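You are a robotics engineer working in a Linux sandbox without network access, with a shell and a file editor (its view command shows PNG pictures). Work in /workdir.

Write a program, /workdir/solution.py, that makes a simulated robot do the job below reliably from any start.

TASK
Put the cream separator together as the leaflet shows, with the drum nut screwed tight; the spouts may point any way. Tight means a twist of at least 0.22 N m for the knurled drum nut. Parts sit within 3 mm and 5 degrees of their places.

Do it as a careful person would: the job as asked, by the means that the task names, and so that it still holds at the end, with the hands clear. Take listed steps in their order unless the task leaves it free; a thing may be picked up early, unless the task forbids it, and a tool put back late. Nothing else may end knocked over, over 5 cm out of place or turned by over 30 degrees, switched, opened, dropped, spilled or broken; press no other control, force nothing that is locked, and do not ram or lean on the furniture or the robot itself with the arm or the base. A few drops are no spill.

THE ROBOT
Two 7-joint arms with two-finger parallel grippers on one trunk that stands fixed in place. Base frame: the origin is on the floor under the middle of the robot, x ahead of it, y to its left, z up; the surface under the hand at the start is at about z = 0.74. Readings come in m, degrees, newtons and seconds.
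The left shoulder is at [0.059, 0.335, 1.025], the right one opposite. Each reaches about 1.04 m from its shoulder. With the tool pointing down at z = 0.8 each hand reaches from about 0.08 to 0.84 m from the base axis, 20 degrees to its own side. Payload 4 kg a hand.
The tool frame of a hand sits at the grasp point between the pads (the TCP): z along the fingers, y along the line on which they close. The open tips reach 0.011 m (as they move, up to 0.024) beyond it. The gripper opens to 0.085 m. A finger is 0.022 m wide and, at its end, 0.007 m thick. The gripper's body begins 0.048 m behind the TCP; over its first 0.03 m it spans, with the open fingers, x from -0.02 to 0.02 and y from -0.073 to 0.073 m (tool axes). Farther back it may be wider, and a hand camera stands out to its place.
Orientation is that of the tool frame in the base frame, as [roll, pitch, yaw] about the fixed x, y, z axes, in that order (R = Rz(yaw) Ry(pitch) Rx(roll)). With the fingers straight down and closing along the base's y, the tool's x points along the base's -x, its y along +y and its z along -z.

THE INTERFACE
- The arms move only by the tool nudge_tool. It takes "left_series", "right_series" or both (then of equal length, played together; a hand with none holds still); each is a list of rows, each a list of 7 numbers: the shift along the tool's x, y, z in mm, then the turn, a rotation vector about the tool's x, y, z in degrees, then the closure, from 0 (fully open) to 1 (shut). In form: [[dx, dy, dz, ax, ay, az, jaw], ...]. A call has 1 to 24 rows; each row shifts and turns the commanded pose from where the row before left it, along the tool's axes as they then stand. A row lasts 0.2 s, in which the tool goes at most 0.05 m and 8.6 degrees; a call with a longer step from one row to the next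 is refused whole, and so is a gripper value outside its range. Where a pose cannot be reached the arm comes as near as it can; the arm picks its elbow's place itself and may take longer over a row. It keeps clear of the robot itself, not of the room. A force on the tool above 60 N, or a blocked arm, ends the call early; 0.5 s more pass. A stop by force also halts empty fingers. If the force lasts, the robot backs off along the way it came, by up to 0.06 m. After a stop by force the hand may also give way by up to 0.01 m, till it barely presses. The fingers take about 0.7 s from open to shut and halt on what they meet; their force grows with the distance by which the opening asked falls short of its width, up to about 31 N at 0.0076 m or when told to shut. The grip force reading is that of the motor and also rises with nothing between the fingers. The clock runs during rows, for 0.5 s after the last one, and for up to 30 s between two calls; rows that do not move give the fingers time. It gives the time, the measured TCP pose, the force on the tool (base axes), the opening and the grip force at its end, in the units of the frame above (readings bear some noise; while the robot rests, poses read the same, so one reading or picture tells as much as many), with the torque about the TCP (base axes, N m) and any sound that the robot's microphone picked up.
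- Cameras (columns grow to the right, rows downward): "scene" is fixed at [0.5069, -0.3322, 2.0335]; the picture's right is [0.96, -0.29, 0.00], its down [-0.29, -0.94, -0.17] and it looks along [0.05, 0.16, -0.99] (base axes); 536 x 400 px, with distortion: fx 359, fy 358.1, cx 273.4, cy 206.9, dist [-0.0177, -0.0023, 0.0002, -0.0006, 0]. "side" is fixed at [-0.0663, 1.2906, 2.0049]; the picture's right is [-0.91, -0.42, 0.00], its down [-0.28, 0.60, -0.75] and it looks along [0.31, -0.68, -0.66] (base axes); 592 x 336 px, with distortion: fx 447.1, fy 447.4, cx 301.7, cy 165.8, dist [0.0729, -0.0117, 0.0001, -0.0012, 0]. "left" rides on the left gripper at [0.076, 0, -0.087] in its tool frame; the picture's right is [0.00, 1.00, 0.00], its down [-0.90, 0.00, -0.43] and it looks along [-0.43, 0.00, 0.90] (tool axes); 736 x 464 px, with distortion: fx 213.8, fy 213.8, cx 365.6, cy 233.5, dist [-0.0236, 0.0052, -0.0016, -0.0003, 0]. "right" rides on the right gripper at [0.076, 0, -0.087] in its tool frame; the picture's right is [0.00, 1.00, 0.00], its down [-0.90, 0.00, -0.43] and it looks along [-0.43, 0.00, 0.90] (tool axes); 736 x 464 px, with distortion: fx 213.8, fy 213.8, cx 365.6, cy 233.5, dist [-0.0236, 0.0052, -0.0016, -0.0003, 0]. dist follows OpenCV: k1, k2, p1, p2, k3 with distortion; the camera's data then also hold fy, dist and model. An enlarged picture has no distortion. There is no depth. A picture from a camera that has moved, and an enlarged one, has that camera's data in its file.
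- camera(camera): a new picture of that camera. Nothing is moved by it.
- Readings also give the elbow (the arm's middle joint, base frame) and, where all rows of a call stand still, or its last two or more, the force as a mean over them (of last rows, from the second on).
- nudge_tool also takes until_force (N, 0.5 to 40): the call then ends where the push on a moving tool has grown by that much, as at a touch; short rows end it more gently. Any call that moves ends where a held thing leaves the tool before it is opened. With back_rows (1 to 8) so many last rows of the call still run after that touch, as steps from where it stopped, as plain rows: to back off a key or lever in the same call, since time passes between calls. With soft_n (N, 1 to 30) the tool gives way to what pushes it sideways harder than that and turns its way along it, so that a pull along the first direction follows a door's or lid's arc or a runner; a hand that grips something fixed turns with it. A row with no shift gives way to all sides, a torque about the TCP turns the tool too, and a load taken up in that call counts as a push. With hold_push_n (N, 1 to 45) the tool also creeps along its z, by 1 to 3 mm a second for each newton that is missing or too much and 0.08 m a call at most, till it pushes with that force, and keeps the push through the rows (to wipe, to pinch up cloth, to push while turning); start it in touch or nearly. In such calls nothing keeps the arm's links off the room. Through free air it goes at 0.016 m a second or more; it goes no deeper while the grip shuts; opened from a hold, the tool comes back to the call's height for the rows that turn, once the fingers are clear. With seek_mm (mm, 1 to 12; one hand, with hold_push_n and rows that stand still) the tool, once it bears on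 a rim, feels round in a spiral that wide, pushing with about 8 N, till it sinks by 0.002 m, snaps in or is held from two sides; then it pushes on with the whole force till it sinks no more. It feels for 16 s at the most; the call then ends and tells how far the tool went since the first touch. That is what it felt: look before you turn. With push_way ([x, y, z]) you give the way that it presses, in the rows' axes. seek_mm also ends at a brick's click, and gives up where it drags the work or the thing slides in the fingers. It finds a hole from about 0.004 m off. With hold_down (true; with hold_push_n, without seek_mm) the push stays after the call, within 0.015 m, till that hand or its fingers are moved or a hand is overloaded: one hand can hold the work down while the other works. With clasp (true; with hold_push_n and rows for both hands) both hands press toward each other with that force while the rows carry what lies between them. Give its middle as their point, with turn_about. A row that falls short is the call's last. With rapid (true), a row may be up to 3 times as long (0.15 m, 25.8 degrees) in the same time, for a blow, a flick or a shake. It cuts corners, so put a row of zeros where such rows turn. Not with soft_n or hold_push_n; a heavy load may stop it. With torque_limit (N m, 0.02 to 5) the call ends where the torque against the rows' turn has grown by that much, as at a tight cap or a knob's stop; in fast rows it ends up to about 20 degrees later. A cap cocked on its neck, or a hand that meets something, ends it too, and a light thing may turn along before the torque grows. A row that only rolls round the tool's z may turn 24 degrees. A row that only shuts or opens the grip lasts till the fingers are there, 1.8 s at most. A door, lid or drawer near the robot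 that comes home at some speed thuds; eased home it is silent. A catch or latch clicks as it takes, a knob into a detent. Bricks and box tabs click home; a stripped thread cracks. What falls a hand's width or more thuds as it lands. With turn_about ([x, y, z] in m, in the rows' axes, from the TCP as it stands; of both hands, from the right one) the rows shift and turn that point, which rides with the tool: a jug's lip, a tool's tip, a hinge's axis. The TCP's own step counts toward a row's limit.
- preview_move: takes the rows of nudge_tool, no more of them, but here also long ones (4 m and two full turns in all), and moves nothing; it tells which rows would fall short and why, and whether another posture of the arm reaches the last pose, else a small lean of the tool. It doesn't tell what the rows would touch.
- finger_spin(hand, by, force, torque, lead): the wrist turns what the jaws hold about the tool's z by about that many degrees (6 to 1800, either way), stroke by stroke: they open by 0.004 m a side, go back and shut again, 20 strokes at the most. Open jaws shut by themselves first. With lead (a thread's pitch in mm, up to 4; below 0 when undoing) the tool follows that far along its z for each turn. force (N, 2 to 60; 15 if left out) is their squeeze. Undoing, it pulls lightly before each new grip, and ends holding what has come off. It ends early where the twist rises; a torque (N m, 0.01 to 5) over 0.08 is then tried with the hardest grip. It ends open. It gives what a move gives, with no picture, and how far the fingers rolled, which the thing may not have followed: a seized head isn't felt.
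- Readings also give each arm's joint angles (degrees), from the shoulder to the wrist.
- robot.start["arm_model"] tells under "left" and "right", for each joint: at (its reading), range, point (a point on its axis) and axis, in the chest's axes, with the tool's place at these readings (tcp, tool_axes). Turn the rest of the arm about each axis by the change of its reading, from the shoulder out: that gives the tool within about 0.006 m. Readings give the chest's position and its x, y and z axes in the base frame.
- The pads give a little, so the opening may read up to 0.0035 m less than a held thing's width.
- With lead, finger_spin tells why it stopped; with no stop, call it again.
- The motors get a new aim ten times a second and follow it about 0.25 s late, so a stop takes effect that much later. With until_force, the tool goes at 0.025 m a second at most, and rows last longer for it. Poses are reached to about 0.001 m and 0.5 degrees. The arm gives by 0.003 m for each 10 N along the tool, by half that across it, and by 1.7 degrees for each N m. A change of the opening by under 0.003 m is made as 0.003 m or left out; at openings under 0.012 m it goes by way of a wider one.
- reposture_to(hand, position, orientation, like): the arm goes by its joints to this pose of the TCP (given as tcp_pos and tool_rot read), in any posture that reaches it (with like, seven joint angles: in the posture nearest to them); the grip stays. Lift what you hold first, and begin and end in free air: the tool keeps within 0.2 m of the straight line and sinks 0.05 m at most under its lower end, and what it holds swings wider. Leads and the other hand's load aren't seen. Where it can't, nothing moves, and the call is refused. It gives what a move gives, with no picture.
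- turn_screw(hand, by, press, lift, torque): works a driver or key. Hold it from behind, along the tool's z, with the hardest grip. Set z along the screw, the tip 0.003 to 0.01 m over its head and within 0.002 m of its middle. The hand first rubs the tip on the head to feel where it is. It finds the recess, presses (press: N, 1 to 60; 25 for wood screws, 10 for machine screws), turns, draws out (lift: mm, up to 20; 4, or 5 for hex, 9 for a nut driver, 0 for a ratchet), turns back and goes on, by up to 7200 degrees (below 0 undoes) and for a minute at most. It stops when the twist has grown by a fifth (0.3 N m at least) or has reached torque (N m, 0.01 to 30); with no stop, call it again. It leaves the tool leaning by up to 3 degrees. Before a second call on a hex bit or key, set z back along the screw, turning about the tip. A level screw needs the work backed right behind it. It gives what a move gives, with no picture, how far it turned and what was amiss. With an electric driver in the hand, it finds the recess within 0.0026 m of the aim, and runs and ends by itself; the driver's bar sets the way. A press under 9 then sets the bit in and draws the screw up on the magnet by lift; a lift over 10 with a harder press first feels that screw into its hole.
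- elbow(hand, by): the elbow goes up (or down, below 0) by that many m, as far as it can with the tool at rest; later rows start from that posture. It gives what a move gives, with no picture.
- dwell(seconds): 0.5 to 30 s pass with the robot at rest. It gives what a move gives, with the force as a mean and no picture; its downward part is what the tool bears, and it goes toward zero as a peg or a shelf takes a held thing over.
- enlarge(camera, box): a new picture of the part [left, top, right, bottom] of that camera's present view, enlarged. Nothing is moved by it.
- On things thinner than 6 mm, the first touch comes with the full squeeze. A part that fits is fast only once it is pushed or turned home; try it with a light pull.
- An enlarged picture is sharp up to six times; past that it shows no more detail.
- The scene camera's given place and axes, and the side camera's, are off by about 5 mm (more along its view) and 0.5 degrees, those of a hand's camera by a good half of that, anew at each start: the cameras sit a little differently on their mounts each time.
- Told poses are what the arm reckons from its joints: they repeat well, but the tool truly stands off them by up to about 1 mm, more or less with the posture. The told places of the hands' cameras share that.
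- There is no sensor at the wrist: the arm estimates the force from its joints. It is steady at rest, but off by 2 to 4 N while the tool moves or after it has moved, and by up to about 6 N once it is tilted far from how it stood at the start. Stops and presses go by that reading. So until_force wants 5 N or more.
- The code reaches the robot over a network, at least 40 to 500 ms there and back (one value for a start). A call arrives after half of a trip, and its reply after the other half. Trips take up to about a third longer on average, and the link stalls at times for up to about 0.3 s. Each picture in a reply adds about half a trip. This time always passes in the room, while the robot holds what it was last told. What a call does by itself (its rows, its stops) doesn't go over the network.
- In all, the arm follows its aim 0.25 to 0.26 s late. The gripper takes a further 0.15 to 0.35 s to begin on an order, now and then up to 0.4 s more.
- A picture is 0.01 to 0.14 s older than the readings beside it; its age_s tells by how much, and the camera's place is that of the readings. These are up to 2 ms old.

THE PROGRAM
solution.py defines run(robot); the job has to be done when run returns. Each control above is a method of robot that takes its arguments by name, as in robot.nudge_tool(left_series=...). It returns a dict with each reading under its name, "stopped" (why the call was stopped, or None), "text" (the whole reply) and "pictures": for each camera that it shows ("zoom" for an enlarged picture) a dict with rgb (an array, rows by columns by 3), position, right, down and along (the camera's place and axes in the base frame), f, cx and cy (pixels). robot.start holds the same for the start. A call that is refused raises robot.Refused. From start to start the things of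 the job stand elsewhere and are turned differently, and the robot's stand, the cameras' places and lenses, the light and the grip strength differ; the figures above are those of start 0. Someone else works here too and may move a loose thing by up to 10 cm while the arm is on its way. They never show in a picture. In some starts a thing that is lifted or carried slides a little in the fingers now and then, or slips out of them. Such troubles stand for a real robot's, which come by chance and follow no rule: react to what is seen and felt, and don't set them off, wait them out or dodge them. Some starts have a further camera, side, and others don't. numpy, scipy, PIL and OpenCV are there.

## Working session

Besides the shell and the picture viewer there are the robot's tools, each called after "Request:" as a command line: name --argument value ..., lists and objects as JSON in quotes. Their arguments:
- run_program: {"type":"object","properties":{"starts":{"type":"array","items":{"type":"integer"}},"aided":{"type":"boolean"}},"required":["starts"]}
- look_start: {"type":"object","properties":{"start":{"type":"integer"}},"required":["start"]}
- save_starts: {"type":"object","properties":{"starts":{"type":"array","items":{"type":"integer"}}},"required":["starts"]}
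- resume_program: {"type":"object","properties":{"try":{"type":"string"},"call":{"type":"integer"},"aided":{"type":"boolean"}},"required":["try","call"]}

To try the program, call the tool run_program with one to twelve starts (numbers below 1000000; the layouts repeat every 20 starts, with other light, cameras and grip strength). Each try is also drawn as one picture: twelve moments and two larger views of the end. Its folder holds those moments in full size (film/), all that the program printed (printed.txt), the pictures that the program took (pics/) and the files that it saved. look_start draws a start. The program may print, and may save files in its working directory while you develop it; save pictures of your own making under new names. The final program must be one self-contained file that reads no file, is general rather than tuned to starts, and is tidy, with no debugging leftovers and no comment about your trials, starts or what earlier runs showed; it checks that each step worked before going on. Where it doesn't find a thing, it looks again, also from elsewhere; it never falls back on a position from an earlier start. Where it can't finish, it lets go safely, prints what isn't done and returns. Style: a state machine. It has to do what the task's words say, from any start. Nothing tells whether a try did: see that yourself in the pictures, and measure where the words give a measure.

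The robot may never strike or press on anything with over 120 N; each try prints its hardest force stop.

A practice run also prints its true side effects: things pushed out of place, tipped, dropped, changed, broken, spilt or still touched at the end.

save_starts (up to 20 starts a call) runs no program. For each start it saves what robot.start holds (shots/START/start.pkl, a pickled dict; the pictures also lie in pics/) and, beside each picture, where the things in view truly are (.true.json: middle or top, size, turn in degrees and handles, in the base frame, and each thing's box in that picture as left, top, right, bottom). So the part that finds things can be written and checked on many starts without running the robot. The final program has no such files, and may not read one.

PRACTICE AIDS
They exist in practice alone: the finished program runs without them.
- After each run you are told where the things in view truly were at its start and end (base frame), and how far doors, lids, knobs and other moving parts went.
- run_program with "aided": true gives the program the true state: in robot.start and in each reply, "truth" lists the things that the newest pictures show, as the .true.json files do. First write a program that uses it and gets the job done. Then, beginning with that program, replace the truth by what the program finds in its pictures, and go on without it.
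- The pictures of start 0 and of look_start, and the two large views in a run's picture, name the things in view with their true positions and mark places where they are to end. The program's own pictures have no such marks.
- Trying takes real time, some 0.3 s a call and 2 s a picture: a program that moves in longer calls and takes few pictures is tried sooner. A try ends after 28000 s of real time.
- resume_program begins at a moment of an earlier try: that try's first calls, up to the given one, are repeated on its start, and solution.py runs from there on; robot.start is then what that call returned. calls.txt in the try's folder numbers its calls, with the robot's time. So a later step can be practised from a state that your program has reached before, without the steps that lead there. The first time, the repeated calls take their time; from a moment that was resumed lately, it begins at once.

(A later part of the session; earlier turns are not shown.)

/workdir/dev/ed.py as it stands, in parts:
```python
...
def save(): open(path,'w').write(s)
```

```bash
cd /workdir && cat src/40_plan.py
```

```text
# ---------------------------------------------------------------- planning

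class Terrain:
    """The heights of what stands on the table, the walls behind and beside it, and the other hand."""
    CELL = 2 * MM
    CORNER = np.array([-0.1, -1.1])

    def __init__(self, things, walls, hand=None):
        self.heights, self.grown = np.full((750, 1000), TABLE, np.float32), {}
        for thing in things:
            cloud = thing.to_base(thing.shape.cloud)
            np.maximum.at(self.heights, self.cells(cloud), np.float32(cloud[:, 2]))
        self.walls, self.hand = walls, None if hand is None else KDTree(hand)

    def cells(self, points):
        cells = np.int32((points[..., :2] - self.CORNER) / self.CELL)
        return np.clip(cells[..., 0], 0, 749), np.clip(cells[..., 1], 0, 999)

    def lack(self, points, beside, below):
        """By how much each set of points must rise to keep these margins, given in mm."""
        if beside not in self.grown:
            size = 2 * round(beside * MM / self.CELL) + 1
            form = cv2.MORPH_ELLIPSE if size < 20 else cv2.MORPH_RECT
            self.grown[beside] = cv2.dilate(self.heights, cv2.getStructuringElement(form, (size, size)))
        return (self.grown[beside][self.cells(points)] + below * MM - points[..., 2]).max(axis=-1)

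    def buries(self, thing):
        """The share of a thing that is inside or under others."""
        return (self.lack(thing.to_base(thing.shape.probe)[:, None], 0, -3) > 0).mean()

    def barred(self, points):
        """Which sets of points reach into a wall or close to the other hand."""
        barred = ((points[..., 0] > self.walls[0]) | (points[..., 1] < self.walls[1])).any(axis=-1)
        if self.hand is not None:
            gaps = self.hand.query(points[..., ::5, :], distance_upper_bound=0.025)[0]
            barred |= np.isfinite(gaps).any(axis=-1)
        return barred


def posed(points, places, axes):
    return places[..., None, :] + points @ np.swapaxes(axes, -1, -2)


def burden(arm, terrain, places, axes, openings, headroom, drop=0.0):
    """How awkward tool poses are (infinitely so if impossible), and by how much they must rise.

    The pads are at the first opening and the rest at the second. The arm has to reach
    `headroom` higher as well, and a pose may rise by `drop` to come clear.
    """
    ease = np.minimum(arm.ease(places, axes), arm.ease(places + headroom * UP, axes))
    cost, rise, near = np.full(len(places), np.inf), np.zeros(len(places)), ease > 0
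    if near.any():
        pads = posed(hand_points(openings[0])[0], places[near], axes[near])
        body = posed(hand_points(openings[1])[1], places[near], axes[near])
        forearm = terrain.lack(arm.forearm(places[near], axes[near]), 45, 60)
        lack = np.max([terrain.lack(pads, 2, 1), terrain.lack(body, 4, 3), forearm], axis=0).clip(0)
        tight = 0.4 * (terrain.lack(pads, 8, 1) > lack + MM) + 0.8 * (terrain.lack(body, 14, 9) > lack)
        roll = arm.posture(places[near], axes[near])[3]
        value = tight + 40 * lack + 3 * (1 - np.minimum(ease[near], 1)) ** 2 + (roll / 130) ** 2
        cost[near] = np.where((lack > drop + 0.3 * MM) | terrain.barred(body), np.inf, value)
        rise[near] = lack
    return cost, rise


class Grip:
    """How a shape is taken. All arguments are in mm.

    The pads close to `width` on the point at `height`, which is on the axis or else on the wall
    at radius `rim`. They reach up to `depth` past that point but stay above `floor`, and open
    by `gap` to come and go. The part may be let go up to `drop` over its seat. From `entry`
    over its seat on, it has to be lined up exactly. A soft part is pressed in by `squeeze` only.
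    On the seat the hand must be free to turn by `sweep` degrees to both sides.
    """
    SLANT = 0.0  # The angle of the jaws' line to the part's foot.

    def __init__(self, width, height, depth, gap, floor=None, entry=0, rim=0, drop=0, squeeze=99, sweep=0):
        self.width, self.height, self.depth, self.entry, self.rim, self.drop = (
            np.array([width, height, depth, entry, rim, drop]) * MM)
        self.floor = None if floor is None else floor * MM
        self.opening = min((width + gap) * MM, FULL_OPENING)
        self.closed, self.sweep = max(width - squeeze, 0) * MM, sweep
        self.loose = min(self.opening, self.width + 10 * MM)
        self.doubt = 1.5 * MM + 0.014 * self.rim  # How well the held part's height is known.

    def fits(self, reading):
        """Whether an opening reads as it does on the part; the pads give a little."""
        return max(self.width - 4.5 * MM, MM) < reading < self.width + 2.5 * MM

    def loads(self, shape):
        """The ways to hold a shape: its pose in the tool frame, and the tool's lean from its axis.

        A grip without a floor may be made from any side on which the open hand is clear.
        """
        leans = range(-165, 181, 15) if self.floor is None else (0, 10, 20, 30, 40, 50, 58, -10, -20)
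        for lean, side in product(leans, (-1, 1) if self.rim else (0,)):
            axes, angle, depth = attitude(0, lean), np.radians(abs(lean)), self.depth
            if self.floor is not None:
                depth = min(depth, (self.height - self.floor - 0.011 * np.sin(angle)) / np.cos(angle))
            place = self.height * UP + axes @ [0, side * self.rim, depth - tip_reach(self.width)]
            load = Thing(shape, np.zeros(3)).seen_from(place, axes)
            if depth >= 2.5 * MM and (self.floor is not None or not hand_touches(
                    load.to_base(shape.cloud), self.opening, 0.4 * MM)):
                yield load, lean

    def way(self, axes):
        """The direction from which the open hand comes, and in which it leaves."""
        return UP

    def settled(self, load):
        """How a load lies once the pads have closed on it."""
        return load


class SlantGrip(Grip):
    """One finger goes aslant into the hole of a disc, and the other comes onto its sloping wall."""
    SLANT, WALL = 25.0, 40.0

    def __init__(self):
        super().__init__(9, height=14.65, depth=10, gap=8, rim=12, drop=30)

    def loads(self, shape):
        for side in (-1, 1):
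            axes = attitude(0, 0) @ turn([-side * self.SLANT, 0, 0])
            place = self.height * UP + axes @ [0, side * self.rim, self.depth - tip_reach(self.opening)]
            yield Thing(shape, np.zeros(3)).seen_from(place, axes), 0

    def way(self, axes):
        return -axes[:, 2]

    def settled(self, load):
        """The wall tips till it lies flat on the pad."""
        pivot = np.array([0.0, 0.0, tip_reach(self.width) - self.depth / 2])
        rotation = turn([np.sign(load.axes[1, 2]) * (self.WALL - self.SLANT), 0, 0])
        return load.carried(pivot - rotation @ pivot, rotation)


class FaceGrip(Grip):
    """The pads close on the two flat faces of a part that lies on its side."""

    def loads(self, shape):
        for side in (-1, 1):
            axes = turn([90 * side, 0, 0])
            place = self.height * UP + (self.depth - tip_reach(self.width)) * axes[:, 2]
            yield Thing(shape, np.zeros(3)).seen_from(place, axes), 0


GRIPS = {
    DRUM_BASE: Grip(16, height=62, depth=16, gap=24, floor=40, entry=9, sweep=45),
    DISTRIBUTOR: Grip(23, height=38, depth=15, gap=20, floor=20, entry=83),
    DISC: Grip(57, height=0.5, depth=6, gap=16, floor=-11, entry=42, drop=30),
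    PARTING_CONE: Grip(33.5, height=23, depth=7, gap=18, floor=14, entry=26, squeeze=5),
    HOOD: Grip(75, height=33, depth=8, gap=10, floor=18, entry=18),
    NUT: Grip(33.5, height=12, depth=10, gap=18, floor=3, entry=14, sweep=45),
    SKIM_SPOUT: Grip(4.5, height=29, depth=8, gap=8.5, floor=19, entry=7, rim=62.5),
    CREAM_SPOUT: Grip(4.5, height=28, depth=12, gap=9.5, floor=13, entry=7, rim=62),
    CHAMBER: Grip(4.5, height=61, depth=14, gap=14, floor=42, entry=7, rim=62),
    FLOAT: Grip(52, height=14, depth=8, gap=16, floor=4, entry=6, drop=4),
    BOWL: Grip(4.5, height=89, depth=16, gap=20, floor=66, entry=7, rim=99),
    TAP: Grip(42, height=112.4, depth=0, gap=18, entry=18),
}
STEM_GRIPS = [Grip(8.4, height, depth=0, gap=14) for height in (36, 46, 56, 68, 80, 88)]
# Further grips, for parts that have fallen.
RESCUE_GRIPS = {
    DRUM_BASE: [Grip(16, height=33, depth=10, gap=12), Grip(16, height=55, depth=8, gap=12),
                Grip(16, height=76, depth=8, gap=24)],
    DISTRIBUTOR: [Grip(23, height=28, depth=8, gap=12), Grip(23, height=50, depth=7, gap=20)],
    DISC: [Grip(57, height=0.5, depth=6, gap=16), SlantGrip()],
    PARTING_CONE: [Grip(57, height=0.5, depth=6, gap=16, squeeze=5),
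                   Grip(33.5, height=23, depth=6, gap=18, squeeze=5)],
    HOOD: [Grip(75, height=14, depth=8, gap=10)],
    NUT: [Grip(33.5, height=8, depth=4, gap=18), Grip(33.5, height=8, depth=4, gap=9),
          FaceGrip(16, height=8, depth=5, gap=12)],
    SKIM_SPOUT: [Grip(4.5, height=1.5, depth=3, gap=10, rim=56.5),
                 Grip(4.5, height=29, depth=6, gap=8, rim=62.5)],
    CREAM_SPOUT: [Grip(4.5, height=1.5, depth=3, gap=10, rim=56.5)],
    CHAMBER: [Grip(9.5, height=12, depth=6, gap=14, rim=59.3)],
    FLOAT: [Grip(52, height=10, depth=5, gap=16), FaceGrip(20, height=10, depth=0, gap=12)],
    BOWL: [],
}
HEADINGS = np.arange(-180.0, 180.0, 5.0)
RETREAT = 0.09  # How far a hand keeps back before and after a handover.
HANDOVER = 6.0  # About what a handover costs.


class Move:
    """A way to handle a part; `load` is the part's pose in the tool frame.

    It ends on the part's seat with the tool's axes as `put`, or with the part at `spot`. That is
    in the air if the other hand takes the part over there for the move `onward`. With neither
    of the two, the end is chosen once the part is in the hand.
    """

    def __init__(self, cost, arm, grip, load, put=None, spot=None, onward=None):
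        self.cost, self.arm, self.grip, self.load = cost, arm, grip, load
        self.put, self.spot, self.onward = put, spot, onward


def cheapest(moves):
    """The possible ones of some moves, the least awkward first."""
    return sorted((move for move in moves if np.isfinite(move.cost)), key=lambda move: move.cost)


def holding(thing, load):
    """The tool's pose at which a load is where a thing is."""
    axes = thing.axes @ load.axes.T
    return thing.place - axes @ load.place, axes


def seat_burden(arm, load, axes, goal, terrain, top):
    grip = GRIPS[load.shape]
    return burden(arm, terrain, goal - axes @ load.place, axes, (grip.width + 4 * MM, grip.loose),
                  top + 0.015 - goal[2], grip.drop)[0]


def take_burden(arm, part, grip, load, terrain):
    """The tool's places and axes all round a part for a way of holding it, and their burdens."""
    axes = part.axes @ turn(HEADINGS[:, None] * UP) @ load.axes.T
    places, cost = part.place - axes @ load.place, np.full(len(axes), np.inf)
    slope = np.maximum(abs(axes[:, 2, 1]) - np.sin(np.radians(grip.SLANT)), 0)
    usable = (slope < 0.22) & (axes[:, 2, 2] < -0.4)
    cost[usable] = burden(arm, terrain, places[usable], axes[usable], (grip.opening,) * 2, 0.08)[0]
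    return places, axes, cost + 4 * slope


def hindrance(part, goal, loose):
    """For each heading of a seated part, how much a nozzle on it is in the way of the loose things."""
    points = [thing.to_base(thing.shape.probe)[:, :2] for thing in loose if thing is not part]
    if part.shape not in NOZZLES or not points:
        return np.zeros(len(HEADINGS))
    ends = goal + (part.shape.boxes[0, 1, 0] - 0.015) * level(HEADINGS)
    return np.interp(KDTree(np.vstack(points)).query(ends[:, :2])[0], [0.03, 0.06, 0.1], [3.0, 0.5, 0.0])


def seating_moves(arm, part, goal, terrains, top, loose=()):
    """For each way of holding a part, the best move that brings it straight to its seat."""
    grip, nozzle = GRIPS[part.shape], hindrance(part, goal, loose)
    for load, lean in grip.loads(part.shape):
        places, axes, take = take_burden(arm, part, grip, load, terrains[0])
        if np.isinf(take).all():
            continue
        ends, span = attitude(HEADINGS, lean), grip.sweep // 5
        put = seat_burden(arm, load, ends, goal, terrains[1], top)
        put = np.max([np.roll(put, k) for k in range(-span, span + 1)], axis=0)
        turns = wrap(HEADINGS - tool_heading(axes)[:, None])
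        total = take[:, None] + put + abs(turns) / 400
        total += np.interp(heading_of(part.axes[:, 0]) + turns, HEADINGS, nozzle, period=360)
        first, second = np.unravel_index(total.argmin(), total.shape)
        yield Move(total[first, second] + abs(lean) / 50 + 0.3 * (lean < 0), arm, grip,
                   part.seen_from(places[first], axes[first]), ends[second])


def all_loads(shape):
    return [(grip, load) for grip in (GRIPS[shape], *RESCUE_GRIPS[shape]) for load, _ in grip.loads(shape)]


def pick_ups(arm, part, terrain):
    """For each way of holding a part, however it lies, the best move that comes down to pick it up."""
    for grip, load in all_loads(part.shape):
        places, axes, costs = take_burden(arm, part, grip, load, terrain)
        place, axes, cost = places[costs.argmin()], axes[costs.argmin()], costs.min()
        load = part.seen_from(place, axes)
        passing = load.to_base(part.shape.probe) - np.arange(0.004, 0.06, 0.008)[:, None, None] * axes[2]
        if np.isfinite(cost) and (grip.SLANT or not hand_touches(passing, grip.opening, 0.4 * MM)):
            yield Move(cost + 3 * (1 + axes[2, 2]) + bool(grip.SLANT), arm, grip, load)


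def free_places(shape, terrain):
    """Places on the table with room for an upright shape."""
    middles = np.mgrid[0.38:0.72:0.03, -0.5:0.38:0.03].reshape(2, -1).T
    places = np.c_[middles, np.full(len(middles), TABLE)]
    points = shape.probe[np.hypot(*shape.probe[:, :2].T) < shape.radius + MM]
    return places[terrain.lack(places[:, None] + points, 25, 0) < 2 * MM]


class Stands:
    """Upright poses in which a part can be left, each with the cost of going on from there."""

    def __init__(self, spots, terrain):
        poses = [(cost, Thing(spot.shape, spot.place, turn(heading * UP)))
                 for cost, spot in spots for heading in HEADINGS[::3]]
        poses = [(cost, thing) for cost, thing in poses if thing.shape not in NOZZLES
                 or terrain.lack(thing.to_base(thing.shape.probe), 12, 0) < 2 * MM]
        self.costs, self.things, self.terrain = [c for c, _ in poses], [t for _, t in poses], terrain

    def move(self, arm, grip, load):
        """The best move that leaves a load standing; if need be, it is let go just over the table."""
        if not self.things:
            return Move(np.inf, arm, grip, load)
        axes = np.array([thing.axes for thing in self.things]) @ load.axes.T
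        places = np.array([thing.place for thing in self.things]) - axes @ load.place
        cost, rise = burden(arm, self.terrain, places, axes, (grip.width + 4 * MM, grip.opening), 0.06,
                            grip.drop + 3 * MM)
        cost += self.costs + 2 * (1 + axes[:, 2, 2]) + 1000 * np.maximum(rise - grip.drop, 0)
        return Move(cost.min(), arm, grip, load, spot=self.things[cost.argmin()])


def passes_by(grip, load, other_grip, other_load):
    """Whether an open hand comes to its load along its fingers, clear of that and of the other hand."""
    place, axes = holding(load, other_load)
    other = place + np.vstack(hand_points(other_grip.width)) @ axes.T
    backs = np.array([0, 0.01, 0.02, 0.035, 0.05, 0.07])[:, None, None] * UP
    return not (hand_touches(other + backs, grip.opening, 3 * MM)
                or hand_touches(load.to_base(load.shape.probe) + backs, grip.opening, 0.4 * MM))


def handovers(giver, taker, grip, load, stands):
    """Moves that pass a load in the air to the other hand, which can then leave it standing."""
    random, terrain = np.random.default_rng(0), stands.terrain
    axes = Rotation.from_quat(random.normal(size=(6000, 4))).as_matrix()
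    places = random.uniform([0.38, -0.2, 0.88], [0.66, 0.2, 1.15], (6000, 3))

    def ease(arm, places, axes):
        return np.min([arm.ease(places, axes), arm.ease(places - RETREAT * axes[..., 2], axes),
                       0.6 - 3 * arm.outward * axes[:, 1, 2], np.ones(len(axes))], axis=0)

    def clear(points, places, axes):
        return terrain.lack(posed(points[::7], places, axes), 20, 40) < 0

    easy = ease(giver, places, axes) > 0.5
    easy[easy] = clear(giver.body(load), places[easy], axes[easy])
    places, axes = places[easy], axes[easy]
    cost = 3 * (1 - ease(giver, places, axes)) + 3 * (places[:, 2] - TABLE)
    for other_grip, other_load in all_loads(load.shape):
        onward = stands.move(taker, other_grip, other_load)
        if np.isinf(onward.cost) or other_grip.SLANT:
            continue
        for azimuth in range(0, 360, 15):
            turned = Thing(load.shape, other_load.place, other_load.axes @ turn(azimuth * UP))
            shift, rotation = holding(load, turned)
            if rotation[2, 2] > 0.3 or not (passes_by(other_grip, turned, grip, load)
                                            and passes_by(grip, load, other_grip, turned)):
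                continue
            ends, end_axes = places + axes @ shift, axes @ rotation
            room = ease(taker, ends, end_axes)
            usable = room > 0.3
            usable[usable] = clear(taker.body(None), ends[usable], end_axes[usable])
            total = np.where(usable, cost + 3 * (1 - room), np.inf) + onward.cost + rotation[2, 2]
            for best in np.argsort(total)[:2]:
                yield Move(total[best], giver, grip, load, spot=load.carried(places[best], axes[best]),
                           onward=Move(onward.cost, taker, other_grip, turned))


def tap_load(grip, heading, lean):
    """The lying tap in a tool that has it between the pads; heading 0 is toward the tip."""
    tap, axes, slant = lying_tap((0, 0), 0), attitude(heading, lean), np.sin(np.radians(lean))
    tips = tap.to_base(grip.height * UP) + 0.0105 * slant * level(heading)
    tips[2] = TABLE + 2 * MM + 0.011 * abs(slant)
    return tap.seen_from(tips - tip_reach(grip.width) * axes[:, 2], axes)


def tap_moves(arms, tap, goal, terrains):
    """Moves that stand the tap in its socket, or else first lay it down where that can be done.

    The first terrain is the present one, the second the one in which the bowl is on.
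    """
    middles = np.mgrid[0.42:0.74:0.04, -0.48:0.4:0.04].reshape(2, -1).T
    spots = [lying_tap(middle, heading) for middle in middles for heading in range(-120, 121, 15)]
    lack = terrains[0].lack(np.array([spot.to_base(TAP.probe) for spot in spots]), 30, 0)
    taps = [tap] + [spot for spot, rise in zip(spots, lack) if rise < 2 * MM]
    places, turns = np.array([t.place for t in taps]), np.array([t.axes for t in taps])

    def costs(arm, terrain, grip, load, which=slice(None)):
        axes = turns[which] @ load.axes.T
        return burden(arm, terrain, places[which] - axes @ load.place, axes, (grip.opening,) * 2, 0.06)[0]

    onward, grip = np.full(len(taps), np.inf), GRIPS[TAP]
    for arm, lean in product(arms, (45, 50, 55)):
        load, axes = tap_load(grip, 0, lean), attitude(HEADINGS, lean - 93)
        put = seat_burden(arm, load, axes, goal, terrains[1], goal[2] + 0.11)
        total = costs(arm, terrains[1], grip, load) + put.min()
        onward = np.minimum(onward, total)
        yield Move(total[0], arm, grip, load, axes[put.argmin()])
    onward += np.linalg.norm(places - tap.place, axis=1)
    good = 1 + np.argsort(onward[1:])[:300]
    for arm, grip, heading, lean in product(arms, STEM_GRIPS, (0, 180), range(-24, 49, 12)):
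        load = tap_load(grip, heading, lean)
        take = costs(arm, terrains[0], grip, load, [0])[0]
        if len(good) and np.isfinite(take):
            total = take + costs(arm, terrains[0], grip, load, good) + onward[good] + abs(lean) / 50
            yield Move(total.min() + 1.5, arm, grip, load, spot=taps[good[total.argmin()]])


def arch(arm, terrain, points, start, end, bulge, margin):
    """Tool poses from over one pose to over another, as low as keeps the hand's points clear.

    The wrist's angles change evenly on the way, so that it meets none of their limits.
    `bulge` takes the wrist aside (x, y) and bends it (twist, bend) in the middle of the way.
    """
    def need(places, turns):
        return places[:, 2] + np.maximum(terrain.lack(posed(points, places, turns), margin, 14),
                                         terrain.lack(arm.forearm(places, turns), 45, 65))

    def rises(places, turns):
        needs, between = need(places, turns), (places[1:] + places[:-1]) / 2
        steps = np.max([needs[:-1], needs[1:], need(between, turns[1:]), need(between, turns[:-1])], axis=0)
        needs = np.max([np.r_[steps, 0], np.r_[0, steps], places[:, 2]], axis=0)
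        needs = np.minimum(np.maximum.accumulate(needs), np.maximum.accumulate(needs[::-1])[::-1])
        return (needs - places[:, 2])[:, None] * UP

    ends, end_axes = np.array([start[0], end[0]]), np.array([start[1], end[1]])
    wrists, *angles = arm.posture(ends, end_axes)
    length = max(np.linalg.norm(wrists[1] - wrists[0]), np.linalg.norm(ends[1] - ends[0]))
    count = int((length + 2 * np.linalg.norm(bulge[:2])) / 0.04
                + (abs(np.diff(angles)).max() + 2 * np.linalg.norm(bulge[2:])) / 12) + 2
    hump = np.sin(np.linspace(0, np.pi, count))[:, None]
    wrists = np.linspace(*wrists, count) + hump * [*bulge[:2], 0]
    out = (wrists - arm.shoulder) * [1, 1, 0]
    radii = np.linalg.norm(out, axis=1, keepdims=True)
    wrists += unit(out) * np.maximum(min(radii[0, 0], radii[-1, 0], 0.3) - radii, 0)
    for _ in range(3):
        angles = np.transpose(arm.posture(wrists[[0, -1]] + WRIST_TO_TCP * end_axes[..., 2], end_axes)[1:])
        places, turns = arm.poses(wrists, np.linspace(*angles, count) + hump * [*bulge[2:], 0])
        rise = rises(places, turns)
        wrists, places = wrists + rise, places + rise
    # A wrist that rises swings the tool, which leaves long steps; they are split and checked again.
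    poses = list(zip(places, turns))
    poses[1:] = [pose for step in zip(poses, poses[1:]) for pose in line(*step, 0.045, 16)]
    places, turns = (np.array(column) for column in zip(*poses))
    return places + rises(places, turns), turns


def route(arm, terrain, start, end, load, margin=14):
    """Waypoints of an arch that the arm can follow with a load, or None; the side margin is in mm."""
    points = arm.body(load)
    ends = min(arm.ease(*start), arm.ease(*end))
    random, best = np.random.default_rng(0), (-np.inf, np.zeros(4), None)
    for number in range(90):
        bulge = random.normal(size=4) * [0.1, 0.14, 25, 20] * min(number, 1)
        bulge = bulge if number < 45 else best[1] + bulge / 3
        places, turns = arch(arm, terrain, points, start, end, bulge, margin)
        ease = arm.ease(places, turns).min() - terrain.barred(posed(points, places[1:-1], turns[1:-1])).any()
        best = max(best, (ease, bulge, list(zip(places, turns))), key=lambda option: option[0])
        if ease > min(0.3, ends - 0.1):
            break
    return best[2] if best[0] > min(-0.05, ends - 0.1) else None
```

```bash
cd /workdir && cat dev/x_dropN.py dev/s.sh dev/v.sh; for n in 176 179 182 183 184 185 186 187; do echo "== $n"; grep -A1 DROP runs/059_start$n/out.txt | grep -i -A1 tap | cut -c1-200; done
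```

```text
_LEFT = {5: 1, 8: 1, 13: 5, 19: 3}
_fr = Job.follow_route
def _fr2(self, arm, place, axes, step=0.045):
    rnd = _J.setdefault("rnd", np.random.default_rng(int(abs(self.stack[0].place[0]) * 1e7) % 100000)) if self.stack else None
    k = len(self.stack)
    if _J.get("state") == "CARRY" and arm.load and _LEFT.get(k):
        _LEFT[k] -= 1
        poses, last = [], (arm.place, arm.axes)
        for w in route(arm, self.terrain(), last, (place, axes), arm.load):
            poses += line(last, w, step); last = w
        rows = arm.rows(poses); n = max(int(rnd.uniform(0.1, 0.7) * len(rows)), 1)
        jaw = float(np.clip(1 - (arm.width + 0.012) / FULL_OPENING, 0, 1))
        rows = rows[:n] + [r[:6] + [jaw] for r in rows[n:n + 2]]
        cut = max(len(rows) - 24, 0)
        if cut: arm.play(rows[:cut])
        arm.play(rows[cut:]); arm.opening = arm.width + 0.004; arm.play([arm.row()])
        note("DROP", arm.load.shape.name, "%d/%d" % (n, len(poses)), arm.held.place * 1000)
        self.setbacks = 0
        raise Trouble("D")
    return _fr(self, arm, place, axes, step)
Job.follow_route = _fr2
#!/bin/bash
# s.sh RUN [from to]: story of troubles
awk -v a="${2:-0}" -v b="${3:-99999}" '{n=$2; sub("#","",n); if (n+0>=a && n+0<=b) print}' /workdir/runs/$1/out.txt | grep -E "DROP |TROUBLE|RESCUE|== HAND|== LAY|Error|^ *[0-9.]+ #[0-9]+ [a-z ]+ \[[^;]*$" | grep -vE "see |dropped|missing| \. " | sed 's/^ *[0-9.]* //; s/  */ /g; s/\[ /[/g; s/\.[0-9][0-9]*\([] ]\)/\1/g; s/tool z.*//' | cut -c1-110
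#!/bin/bash
# v.sh RUN [from [to]] : compact log
awk -v a="${2:-0}" -v b="${3:-99999}" '{n=$2; sub("#","",n); if ($2 !~ /^#/ || (n+0>=a && n+0<=b)) print}' /workdir/runs/$1/out.txt | sed "s/nudge_tool //; s/stopped in row \([0-9]*\) (.*hand): the force on the tool changed.*/TOUCH\1/; s/{'until_force': \([0-9]*\).0}/U\1/; s/  */ /g; s/\[ /[/g; s/ \]/]/g; s/ tq=\[[^]]*\]//" | cut -c1-260
== 176
1369.4 #678 DROP tap 30/51 [ 568.2  -129.69 1006.24]
1369.4 #678 == RECOVER 19 
--
1517.9 #746 DROP tap 38/57 [ 660.95 -232.76 1075.25]
1517.9 #746 == RECOVER 19 
== 179
1409.5 #632 DROP tap 27/74 [177.42 390.08 886.51]
1409.5 #632 == RECOVER 19 
== 182
1288.7 #649 DROP tap 6/44 [827.76  12.68 982.91]
1288.7 #649 == RECOVER 19 
--
1331.5 #666 DROP tap 30/48 [ 828.94 -114.   1142.95]
1331.5 #666 == RECOVER 19 
--
1461.4 #731 DROP tap 27/55 [ 220.3  -190.5   939.25]
1461.4 #731 == RECOVER 19 
== 183
1672.9 #763 DROP tap 30/63 [ 361.78 -403.35  815.52]
1672.9 #763 == RECOVER 19 
== 184
1434.7 #624 DROP tap 24/64 [ 726.62   27.41 1010.93]
1434.7 #624 == RECOVER 19 
== 185
1715.4 #836 DROP tap 30/67 [ 395.79 -250.93  815.05]
1715.4 #836 == RECOVER 19 
--
1786.9 #866 DROP tap 16/47 [ 726.9  -108.34  943.57]
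1786.9 #866 == RECOVER 19 
--
1863.6 #900 DROP tap 9/45 [693.45 -92.73 847.92]
1863.6 #900 == RECOVER 19 
== 186
1688.1 #689 DROP tap 31/52 [ 779.09   81.8  1168.06]
1688.1 #689 == RECOVER 19 
== 187
1465.7 #662 DROP tap 7/53 [ 655.12 -214.96  867.11]
1465.7 #662 == RECOVER 19 
```

```bash
cd /workdir && ls runs/059_start176 runs/059_start176/film | head -40; for n in 176 184 186 187; do echo "== $n"; c=$(grep "DROP tap" runs/059_start$n/out.txt | tail -1 | awk '{print $2}' | tr -d '#'); bash dev/s.sh 059_start$n $c | head -8; done
```

```text
runs/059_start176:
calls.txt
film
film.png
log.pkl
out.txt
pics
printed.txt
solution.py

runs/059_start176/film:
00_0s.png
01_45s.png
02_118s.png
03_171s.png
04_246s.png
05_350s.png
06_552s.png
07_765s.png
08_951s.png
09_1114s.png
10_1378s.png
11_1578s.png
== 176
#746 DROP tap 38/57 [660 -232 1075]
#746 TROUBLE 1 D
#752 tap [862 -52 753] t93
#752 TROUBLE 2 no hand can bring the tap to its place
#754 tap [867 -54 753] t93
#754 TROUBLE 3 no hand can bring the tap to its place
#756 tap [866 -54 753] t93
#756 TROUBLE 4 no hand can bring the tap to its place
== 184
#624 DROP tap 24/64 [726 27 1010]
#624 TROUBLE 1 D
#631 tap [455 10 753] t93
#631 TROUBLE 2 no hand can bring the tap to its place
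#633 tap [451 12 753] t93
#633 TROUBLE 3 no hand can bring the tap to its place
#635 tap [450 12 753] t93
#635 TROUBLE 4 no hand can bring the tap to its place
== 186
#689 DROP tap 31/52 [779 81 1168]
#689 TROUBLE 1 D
#748 TROUBLE 4 the tap is not to be found
#802 TROUBLE 7 the tap is not to be found
#862 TROUBLE 10 the tap is not to be found
#918 TROUBLE 13 the tap is not to be found
== 187
#662 DROP tap 7/53 [655 -214 867]
#662 TROUBLE 1 D
#710 TROUBLE 4 the tap is not to be found
#765 TROUBLE 7 the tap is not to be found
#814 TROUBLE 10 the tap is not to be found
#869 TROUBLE 13 the tap is not to be found
```

```bash
cd /workdir && cat src/35_find.py
```

```text
FIELD = np.array([[0.15, -0.85], [1.15, 0.65]])
# Lowest and highest tint of each paint, counted from that of the table's wood.
PAINTS = {"red": ((0.5, -9), (9, 9)), "orange": ((0.25, -9), (0.95, 0.1)),
          "yellow": ((-0.35, -9), (0.25, -0.2)), "brass": ((-0.4, -9), (0.6, -0.07)),
          "wood": ((-0.2, -0.2), (0.2, 0.25)), "grey": ((-0.65, 0.15), (0.0, 0.9)),
          "blue": ((-9, 0.7), (-0.55, 9))}


class Plan:
    """A view redrawn as a map of the plane at a height; rows run along x and columns along y."""
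    CELL = 1.5 * MM

    def __init__(self, view, height=TABLE):
        self.view, self.height, self.eye = view, height, view.camera()[0]
        rays = view.rays(np.array([[0, 0], [1, 0], [0, 1], [1, 1]]) * view.rgb.shape[1::-1])
        ends = self.eye[:2] + rays[:, :2] * (self.eye[2] - height) / np.maximum(-rays[:, 2:], 0.3)
        self.corner = np.maximum(ends.min(axis=0), FIELD[0] - 0.1)
        size = np.maximum((np.minimum(ends.max(axis=0), FIELD[1] + 0.1) - self.corner) / self.CELL, 9)
        pixels = view.project(self.point(np.indices(size.astype(int)).transpose(1, 2, 0)))
        self.rgb = cv2.remap(view.rgb, np.float32(pixels), None, cv2.INTER_LINEAR,
                             borderMode=cv2.BORDER_REPLICATE)
        self.open = sample(view.open, pixels)[..., 0]
        self.field = edge_field(self.rgb)[1] * self.open[..., None]

    def point(self, cells):
        flat = self.corner + cells * self.CELL
        return np.concatenate([flat, np.full_like(flat[..., :1], self.height)], axis=-1)

    def peaks(self, score, least, apart):
        size = int(apart / self.CELL) | 1
        top = (score >= cv2.dilate(score, np.ones((size, size), np.uint8))) & (score > least)
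        cells = np.argwhere(top)
        return cells[np.argsort(-score[top])]

    def round_things(self, shape, rise, most):
        """Likely places of a shape that stands `rise` over the plane."""
        score = np.zeros(self.open.shape, np.float32)
        nadir = (self.eye[:2] - self.corner) / self.CELL
        for radius, height in shape.circles:
            scale = 1 / (1 - (rise + height) / (self.eye[2] - self.height))
            cells = radius * scale / self.CELL
            row, column = np.indices((2 * int(cells + 3) + 1,) * 2) - int(cells + 3)
            band = np.exp(-(np.hypot(row, column) - cells) ** 2 / 1.5)
            kernel = doubled(unit(np.dstack([column, row]))) * (band / band.sum())[..., None]
            match = sum(cv2.filter2D(self.field[..., k], -1, kernel[..., k],
                                     borderType=cv2.BORDER_CONSTANT) for k in range(2))
            warp = np.c_[np.eye(2) * scale, nadir[::-1] * (1 - scale)]
            score += cv2.warpAffine(cv2.dilate(match, np.ones((3, 3), np.uint8)), warp,
                                    match.shape[::-1], flags=cv2.INTER_LINEAR | cv2.WARP_INVERSE_MAP)
        score = cv2.GaussianBlur(score / len(shape.circles), (0, 0), 1.0)
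        return [self.point(cell) + rise * UP for cell in self.peaks(score, 0.17, 0.03)[:most]]

    def stencil(self, image, inside, outside, headings, least):
        """Scores, places and headings at which an image is high inside a pattern and low outside."""
        half = int(abs(np.vstack([inside, outside])).max() * 1.45 / self.CELL) + 2
        image, scores = np.float32(np.where(self.open, image, 0.5)), []
        for heading in headings:
            kernel = np.zeros((2 * half + 1,) * 2, np.float32)
            for points, weight in ((inside, 1.0), (outside, -1.0)):
                cells = np.round(points @ turn(heading * UP)[:2, :2].T / self.CELL).astype(int) + half
                np.add.at(kernel, tuple(cells.T), weight / len(points))
            scores.append(cv2.filter2D(image, -1, kernel) * self.open)
        best, which = np.max(scores, axis=0), np.argmax(scores, axis=0)
        return [(best[tuple(cell)], self.point(cell), headings[which[tuple(cell)]])
                for cell in self.peaks(best, least, 0.1)[:3]]


def patch(x0, x1, y0, y1):
    """Points all over a rectangle that is given in mm."""
    return np.mgrid[x0:x1 + 0.1:1.5, y0:y1 + 0.1:1.5].reshape(2, -1).T * MM


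def tint(rgb):
    """Redness and blueness of colours, whatever their brightness."""
    light = np.log(np.float32(rgb) + 8)
    return light[..., ::2] - light[..., 1:2]


def off_paint(view, thing):
    """How far a thing's colour in a view is from its paint; a glaring face tells less."""
    radius, height, name = thing.shape.paint
    points = thing.to_base(ring(radius * MM, height * MM, 24)[0] if thing.tilt < 45 else thing.shape.probe)
    points = points[view.shows(points, [thing])]
    if len(points) < 4:
        return 1.0
    colour = view.colour(points)
    shade = tint(colour) - view.arm.wood
    return np.linalg.norm(shade - np.clip(shade, *PAINTS[name])) * (0.3 if colour.max() > 250 else 1)


def merit(sighting):
    return sighting.count * (sighting.support - 0.6)


def sight_round_things(plan, shape, rises, others=()):
    """All sightings in a plan of an upright shape that stands at one of some heights."""
    sightings = []
    for rise in rises:
        for place in plan.round_things(shape, rise, 12 if shape is DISC else 3):
            if np.all((place[:2] > FIELD[0]) & (place[:2] < FIELD[1])):
                seen = Sighting(plan.view, [Thing(shape, place)], others, spread(1.5, 1.5, 2))
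                whole = len(shape.edges(seen.thing.to_own(plan.eye))[0])
                seen.support -= off_paint(plan.view, seen.thing)
                if seen.support > 0.68 and seen.count > 0.4 * whole:
                    seen.height = place[2]
                    sightings.append(seen)
    return sightings


def aspects(shape):
    """The ways a shape can look from above: its axes, and points and directions of its edges."""
    turns, edges = [], []
    for tilt in range(0, 181, 18):
        own = Thing(shape, -shape.height / 2 * turn([0, tilt, 0])[:, 2], turn([0, tilt, 0]))
        points, directions = shape.edges(own.to_own(0.3 * UP))
        shown = np.flatnonzero(~hidden(own.to_base(points), 0.3 * UP, [own]))
        shown = shown[np.linspace(0, len(shown) - 1, 64).astype(int)]
        for spin in np.linspace(0, 360, int(24 * np.sin(np.radians(tilt))) + 1, endpoint=False):
            turns.append(turn(spin * UP) @ own.axes)
            edges.append([points[shown] - shape.height / 2 * UP, directions[shown]] @ turns[-1].T)
    return np.array(turns), *np.swapaxes(edges, 0, 1)


def likely_poses(view, shape, terrain):
    """Poses, however turned, in which a shape on the terrain best fits a view's edges; best first.

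    The picture is searched tile by tile, since a shape looks nearly the same all over a tile.
    """
    tile, margin, eye = 24, 100, view.camera()[0]
    stride = max(2.5 * MM * view.focal / (eye[2] - TABLE), 2.5)
    angles = np.arange(8) * np.pi / 4
    matches = np.maximum(view.field @ np.float32([np.cos(angles), np.sin(angles)]), 0) ** 2
    matches = cv2.dilate(matches, np.ones((int(stride) | 1,) * 2, np.uint8))
    matches = cv2.GaussianBlur(matches, (0, 0), stride / 2)
    cells = (np.array(view.open.shape) / stride).astype(int)
    matches = np.pad(matches[np.ix_(*[np.int32(np.arange(n) * stride) for n in cells])].transpose(2, 0, 1),
                     ((0, 0), (margin, margin), (margin, margin)))
    windows = np.lib.stride_tricks.sliding_window_view(matches, (tile, tile), axis=(1, 2))
    turns, points, directions = aspects(shape)
    found = []
    for row, column, rise in product(*[range(0, n, tile) for n in cells], (0, 0.035, 0.075, 0.12, 0.17)):
        pixel = (np.array([column, row]) + tile / 2) * stride
        ray = view.rays(pixel)
        frame = swing(UP, -ray)
        upward = (frame @ turns)[:, 2, 2:]
        heights = TABLE + rise + (shape.outline[:, 0] * np.sqrt(1.0001 - upward ** 2)
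                                  - (shape.outline[:, 1] - shape.height / 2) * upward).max(axis=1)
        middles = eye + ray * ((eye[2] - heights) / max(-ray[2], 0.2))[:, None]
        ground = terrain.lack(middles[:1], 50, 0) + heights[0]
        if eye[2] - heights.max() < 0.07 or ground < TABLE + rise - 0.02:
            continue
        starts = middles[:, None] + points @ frame.T
        normals = doubled(view.normals(starts, starts + 0.2 * MM * directions @ frame.T))
        bins = np.int32(np.round(np.arctan2(normals[..., 1], normals[..., 0]) * 4 / np.pi)) % 8
        corners = np.int32(np.round(view.project(starts)[..., ::-1] / stride)) + margin - tile // 2
        corners = np.clip(corners, 0, np.array(windows.shape[1:3]) - 1)
        # Edges of a rare direction count more, or every long straight edge would fit a side view.
        weights = 1 / (abs(normals @ normals.transpose(0, 2, 1) + 1) ** 4).sum(axis=-1, dtype=np.float32)
        scores = windows[bins, corners[..., 0], corners[..., 1]].reshape(*bins.shape, -1)
        scores = ((weights / weights.sum(axis=1, keepdims=True))[:, None] @ scores)[:, 0]
        for number in np.argsort(-scores.max(axis=1))[:5]:
            ray = view.rays((np.array([column, row]) + divmod(scores[number].argmax(), tile)[::-1]) * stride)
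            middle = eye + ray * (eye[2] - heights[number]) / max(-ray[2], 0.2)
            axes = swing(UP, -ray) @ turns[number]
            found.append((scores[number].max(), Thing(shape, middle - shape.height / 2 * axes[:, 2], axes)))
    rays = np.zeros((0, 3))
    for _, thing in sorted(found, key=lambda pair: -pair[0]):
        ray = unit(thing.middle - eye)
        if (np.linalg.norm(rays - ray, axis=1) < 0.04).sum() < 4 and terrain.buries(thing) < 0.5:
            rays = np.vstack([rays, ray])
            yield thing


def at_rest(thing, eye):
    """The thing on the table in the nearest of its resting poses, on the same line of sight."""
    tilt = min(thing.shape.resting_tilts(), key=lambda tilt: abs(tilt - thing.tilt))
    axis = turn(heading_of(thing.axes[:, 2]) * UP) @ turn([0, tilt, 0]) @ UP
    thing, ray = thing.turned(swing(thing.axes[:, 2], axis)), thing.middle - eye
    return Thing(thing.shape, thing.place + ray * (TABLE - thing.lowest) / ray[2], thing.axes)


def sight_resting(view, thing, others, doubt):
    """A sighting of a thing that rests on a level top."""
    lying = thing.shape is TAP or 1 < thing.tilt < 179
    return Sighting(view, [thing], others, spread(doubt, doubt, 0.5, about_z=doubt * lying), thing.middle)


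def sight_anyhow(view, shape, others, terrain):
    """Sightings of a shape that may lie in any way among known things; best first."""
    others = [thing for thing in others if len(thing.shape.circles)]
    pegs = [thing for thing in others if thing.shape is PEG and shape in CONES]
    view, eye = view.without([thing for thing in others if thing not in pegs]), view.camera()[0]
    places = Plan(view).round_things(shape, 0.0, 3) + [peg.place + PEG_SHELF * UP for peg in pegs]
    upright, sightings = [Thing(shape, place) for place in places], []
    for thing in [*upright, *islice(likely_poses(view, shape, terrain), 32)]:
        frame = swing(UP, unit(eye - thing.middle))
        near = [other for other in others if apart(other, thing) < 0.2]
        rough = Sighting(view, [thing], near, spread(2, 2, 12, 8, 8, 6), thing.middle, frame)
        if rough.support < 0.4:
            continue
        propped = Sighting(view, rough.things, near, spread(1, 1, 5, 3, 3, 2), rough.thing.middle, frame)
        propped.support -= 0.06
        for seen in (propped, sight_resting(view, at_rest(rough.thing, eye), near, 2)):
            points = seen.thing.to_base(shape.probe)
            floating = seen is propped and (terrain.lack(points * [1, 1, 0], 6, 0) < TABLE + 4 * MM
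                                            or terrain.lack(points, 6, 0) < -0.015)
            seen.support -= off_paint(view, seen.thing) / 2
            if seen.support > 0.55 and seen.weakest > 0.45 and seen.count > 40 and not (
                    floating or terrain.buries(seen.thing) > 0.25 or seen.thing.lowest < TABLE - 0.01):
                sightings.append(seen)
    return sorted(sightings, key=merit, reverse=True)


def right_way_round(view, thing):
    """Settles which face of a nut or a float is up: the nut's bore is chamfered at its foot."""
    facing = unit(thing.to_own(view.camera()[0]) - thing.shape.height / 2 * UP)[2]
    if thing.shape is NUT and abs(facing) > 0.55:
        rings = np.array([ring(radius * MM, NUT.height * (facing > 0), 24)[0] for radius in (9.2, 11.5)])
        inner, outer = np.log(np.float32(sample(view.rgb, view.project(thing.to_base(rings)))).sum(-1) + 20)
        wrong = (np.median(abs(inner - outer)) > 0.25) == (facing > 0)
    else:
        wrong = thing.shape is FLOAT and thing.tilt > 90
    return thing.flipped() if wrong else thing


def lying_tap(middle, heading):
    """The tap on the table, where it rests on collar and head; `heading` is from head to tip."""
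    along = unit(-level(heading) - 0.055 * UP)
    across = unit(np.cross(along, UP))
    place = np.array([*middle[:2], TABLE + 9.6 * MM]) - TAP_MIDDLE * along
    return Thing(TAP, place, np.stack([np.cross(across, along), across, along], axis=1))


def sight_taps(view, others=()):
    """All sightings of the lying tap, a dark T on a lighter ground."""
    plan, sightings = Plan(view, TABLE + 10 * MM), []
    light = np.float32(plan.rgb.max(axis=-1))
    dark = np.clip(1.6 - 2 * light / (np.median(light[plan.open > 0]) + 1), 0, 1)
    inside = np.vstack([patch(-59, -45, -19, 19), patch(-43, 58, -3, 3), patch(40, 56, -6, 6)])
    outside = np.vstack([patch(-33, 30, 12, 18), patch(-33, 30, -18, -12), patch(-72, -69, -19, 19)])
    for score, middle, heading in plan.stencil(dark, inside, outside, np.arange(0, 360, 8), 0.5):
        seen = Sighting(view, [lying_tap(middle, heading)], others, spread(2, 2, about_z=3), middle)
        seen.support = (seen.support + 2 * score) / 3 + 0.05
        if seen.support > 0.72 and seen.count > 45:
            sightings.append(seen)
    return sightings


def with_nozzle_found(view, thing):
    """A spout turned so that its nozzle lies on the strip that is least like wood."""
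    tip = thing.shape.boxes[0, 1, 0] / MM
    inside = patch(70, tip - 4, -8, 8)
    outside = np.vstack([patch(74, tip, 21, 24), patch(74, tip, -24, -21)])
    turns = thing.axes @ turn(np.arange(0, 360, 3)[:, None] * UP)

    def unlike_wood(flat):
        points = thing.place + np.c_[flat, np.full(len(flat), 0.014)] @ turns.transpose(0, 2, 1)
        pixels = view.project(points)
        unlike = np.linalg.norm(tint(sample(view.rgb, pixels)) - view.arm.wood, axis=-1)
        return np.where(sample(view.open, pixels)[..., 0], np.minimum(unlike, 0.4), 0.15).mean(axis=1)

    score = unlike_wood(inside) - unlike_wood(outside)
    return Thing(thing.shape, thing.place, turns[score.argmax()]), score.max()


def wood_tint(plans):
    """The commonest warm tint in some plans."""
    tints = np.vstack([tint(plan.rgb[plan.open > 0][::5]) for plan in plans])
    counts, reds, blues = np.histogram2d(*tints.T, bins=45, range=[[0, 0.9], [-1.2, -0.3]])
    red, blue = np.unravel_index(cv2.GaussianBlur(counts, (0, 0), 1.5).argmax(), counts.shape)
    return np.array([reds[red], blues[blue]]) + 0.01


def sight_leaflet(view):
    """The leaflet, found by the pale strip along its foot; None if the view doesn't show it."""
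    plan = Plan(view)
    pale = np.clip((tint(plan.rgb) - view.arm.wood) @ [-0.5, 1.0] / 0.45, 0, 1)
    ends = np.vstack([patch(2, 14, 222, 280), patch(2, 14, -280, -222)])
    outside = np.vstack([patch(-14, -3, -205, 205), ends, ends, ends])
    for _, place, heading in plan.stencil(pale, patch(2, 14, -205, 205), outside,
                                          np.arange(-30, 31, 2), 0.62):
        return Thing(LEAFLET, place, turn(heading * UP) @ turn([0, 30, 0]))
    return None


def drying_board(cones):
    """The board with its three by three pegs, from the cones that are on it."""
    places = np.array([cone.place for cone in cones]) * [1, 1, 0]
    gaps = (places[:, None] - places).reshape(-1, 3)
    gaps = gaps[abs(np.linalg.norm(gaps, axis=1) - PEG_PITCH) < 0.005]
    axes = turn(heading_of(level(4 * heading_of(gaps)).sum(axis=0)) / 4 * UP)
    return [Thing(PEG, place + TABLE * UP, axes) for place in places]


def sort_out(sightings, spare=0):
    """Groups the sightings by thing, best first, and drops those whose room a better one takes.

    Of each shape it keeps as many as there are, and `spare` more.
    """
    groups, kept = [], []
    for seen in sorted(sightings, key=merit, reverse=True):
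        for group in groups:
            if group[0].thing.shape is seen.thing.shape and apart(group[0].thing, seen.thing) < 0.015:
                group.append(seen)
                break
        else:
            groups.append([seen])
    for group in sorted(groups, key=lambda group: -sum(map(merit, group))):
        thing, rivals = group[0].thing, [other[0].thing for other in kept]
        alike = sum(rival.shape is thing.shape for rival in rivals)
        if alike < max(ORDER.count(thing.shape), 1) + spare and all(
                apart(thing, rival) > 0.7 * (thing.shape.radius + rival.shape.radius) for rival in rivals):
            kept.append(group)
    return kept


def calibrate(arm, groups):
    """Finds how a hand camera sits, from groups of sightings of one resting thing each."""
    groups = [[s for s in group if s.view.arm is arm] for group in groups]
    groups = [group for group in groups if group]
    views = list({id(s.view): s.view for group in groups for s in group}.values())
    doubt = np.r_[spread(3, 3, 3, 0.3, 0.3, 0.3), np.tile([0.5 * MM], 3 * len(views)),
                  np.tile([0.02, 0.02, 0.5 * MM], len(groups))]
    normal, right = np.eye(len(doubt)), np.zeros(len(doubt))
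    for number, group in enumerate(groups):
        for seen in group:
            points = seen.points + [*group[0].thing.place[:2], seen.height]

            def misses(change):
                pixels = seen.view.project(points + change[6:], change[:6])
                return seen.targets - (pixels * seen.normals).sum(-1)

            now = misses(np.zeros(9))
            slopes = np.array([(now - misses(step)) / 1e-4 for step in np.eye(9) * 1e-4])
            own = np.r_[0:6, 6 + 3 * views.index(seen.view) + np.arange(3),
                        6 + 3 * (len(views) + number) + np.arange(3)]
            slopes = np.vstack([slopes, slopes[6:]]) * doubt[own, None]
            normal[np.ix_(own, own)] += slopes @ slopes.T
            right[own] += slopes @ now
    arm.mount = (np.linalg.solve(normal, right) * doubt)[:6]
```

```bash
cd /workdir && python3 - <<'E'
from PIL import Image
import glob
ims=[]
for n in (176,184,186,187,177,178,180,181):
    f=Image.open(f'runs/059_start{n}/film.png'); 
    if n==176: print(f.size)
    p=sorted(glob.glob(f'runs/059_start{n}/film/*.png'))[-1]
    im=Image.open(p).convert('RGB'); 
    if n==176: print(im.size)
    ims.append(im)
w,h=ims[0].size
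s=700/w
W,H=int(w*s),int(h*s)
o=Image.new('RGB',(2*W,2*H))
for i,im in enumerate(ims[:4]): o.paste(im.resize((W,H)),((i%2)*W,(i//2)*H))
o.save('dev/o.png')
E
```

```text
(1280, 1000)
(640, 400)
```

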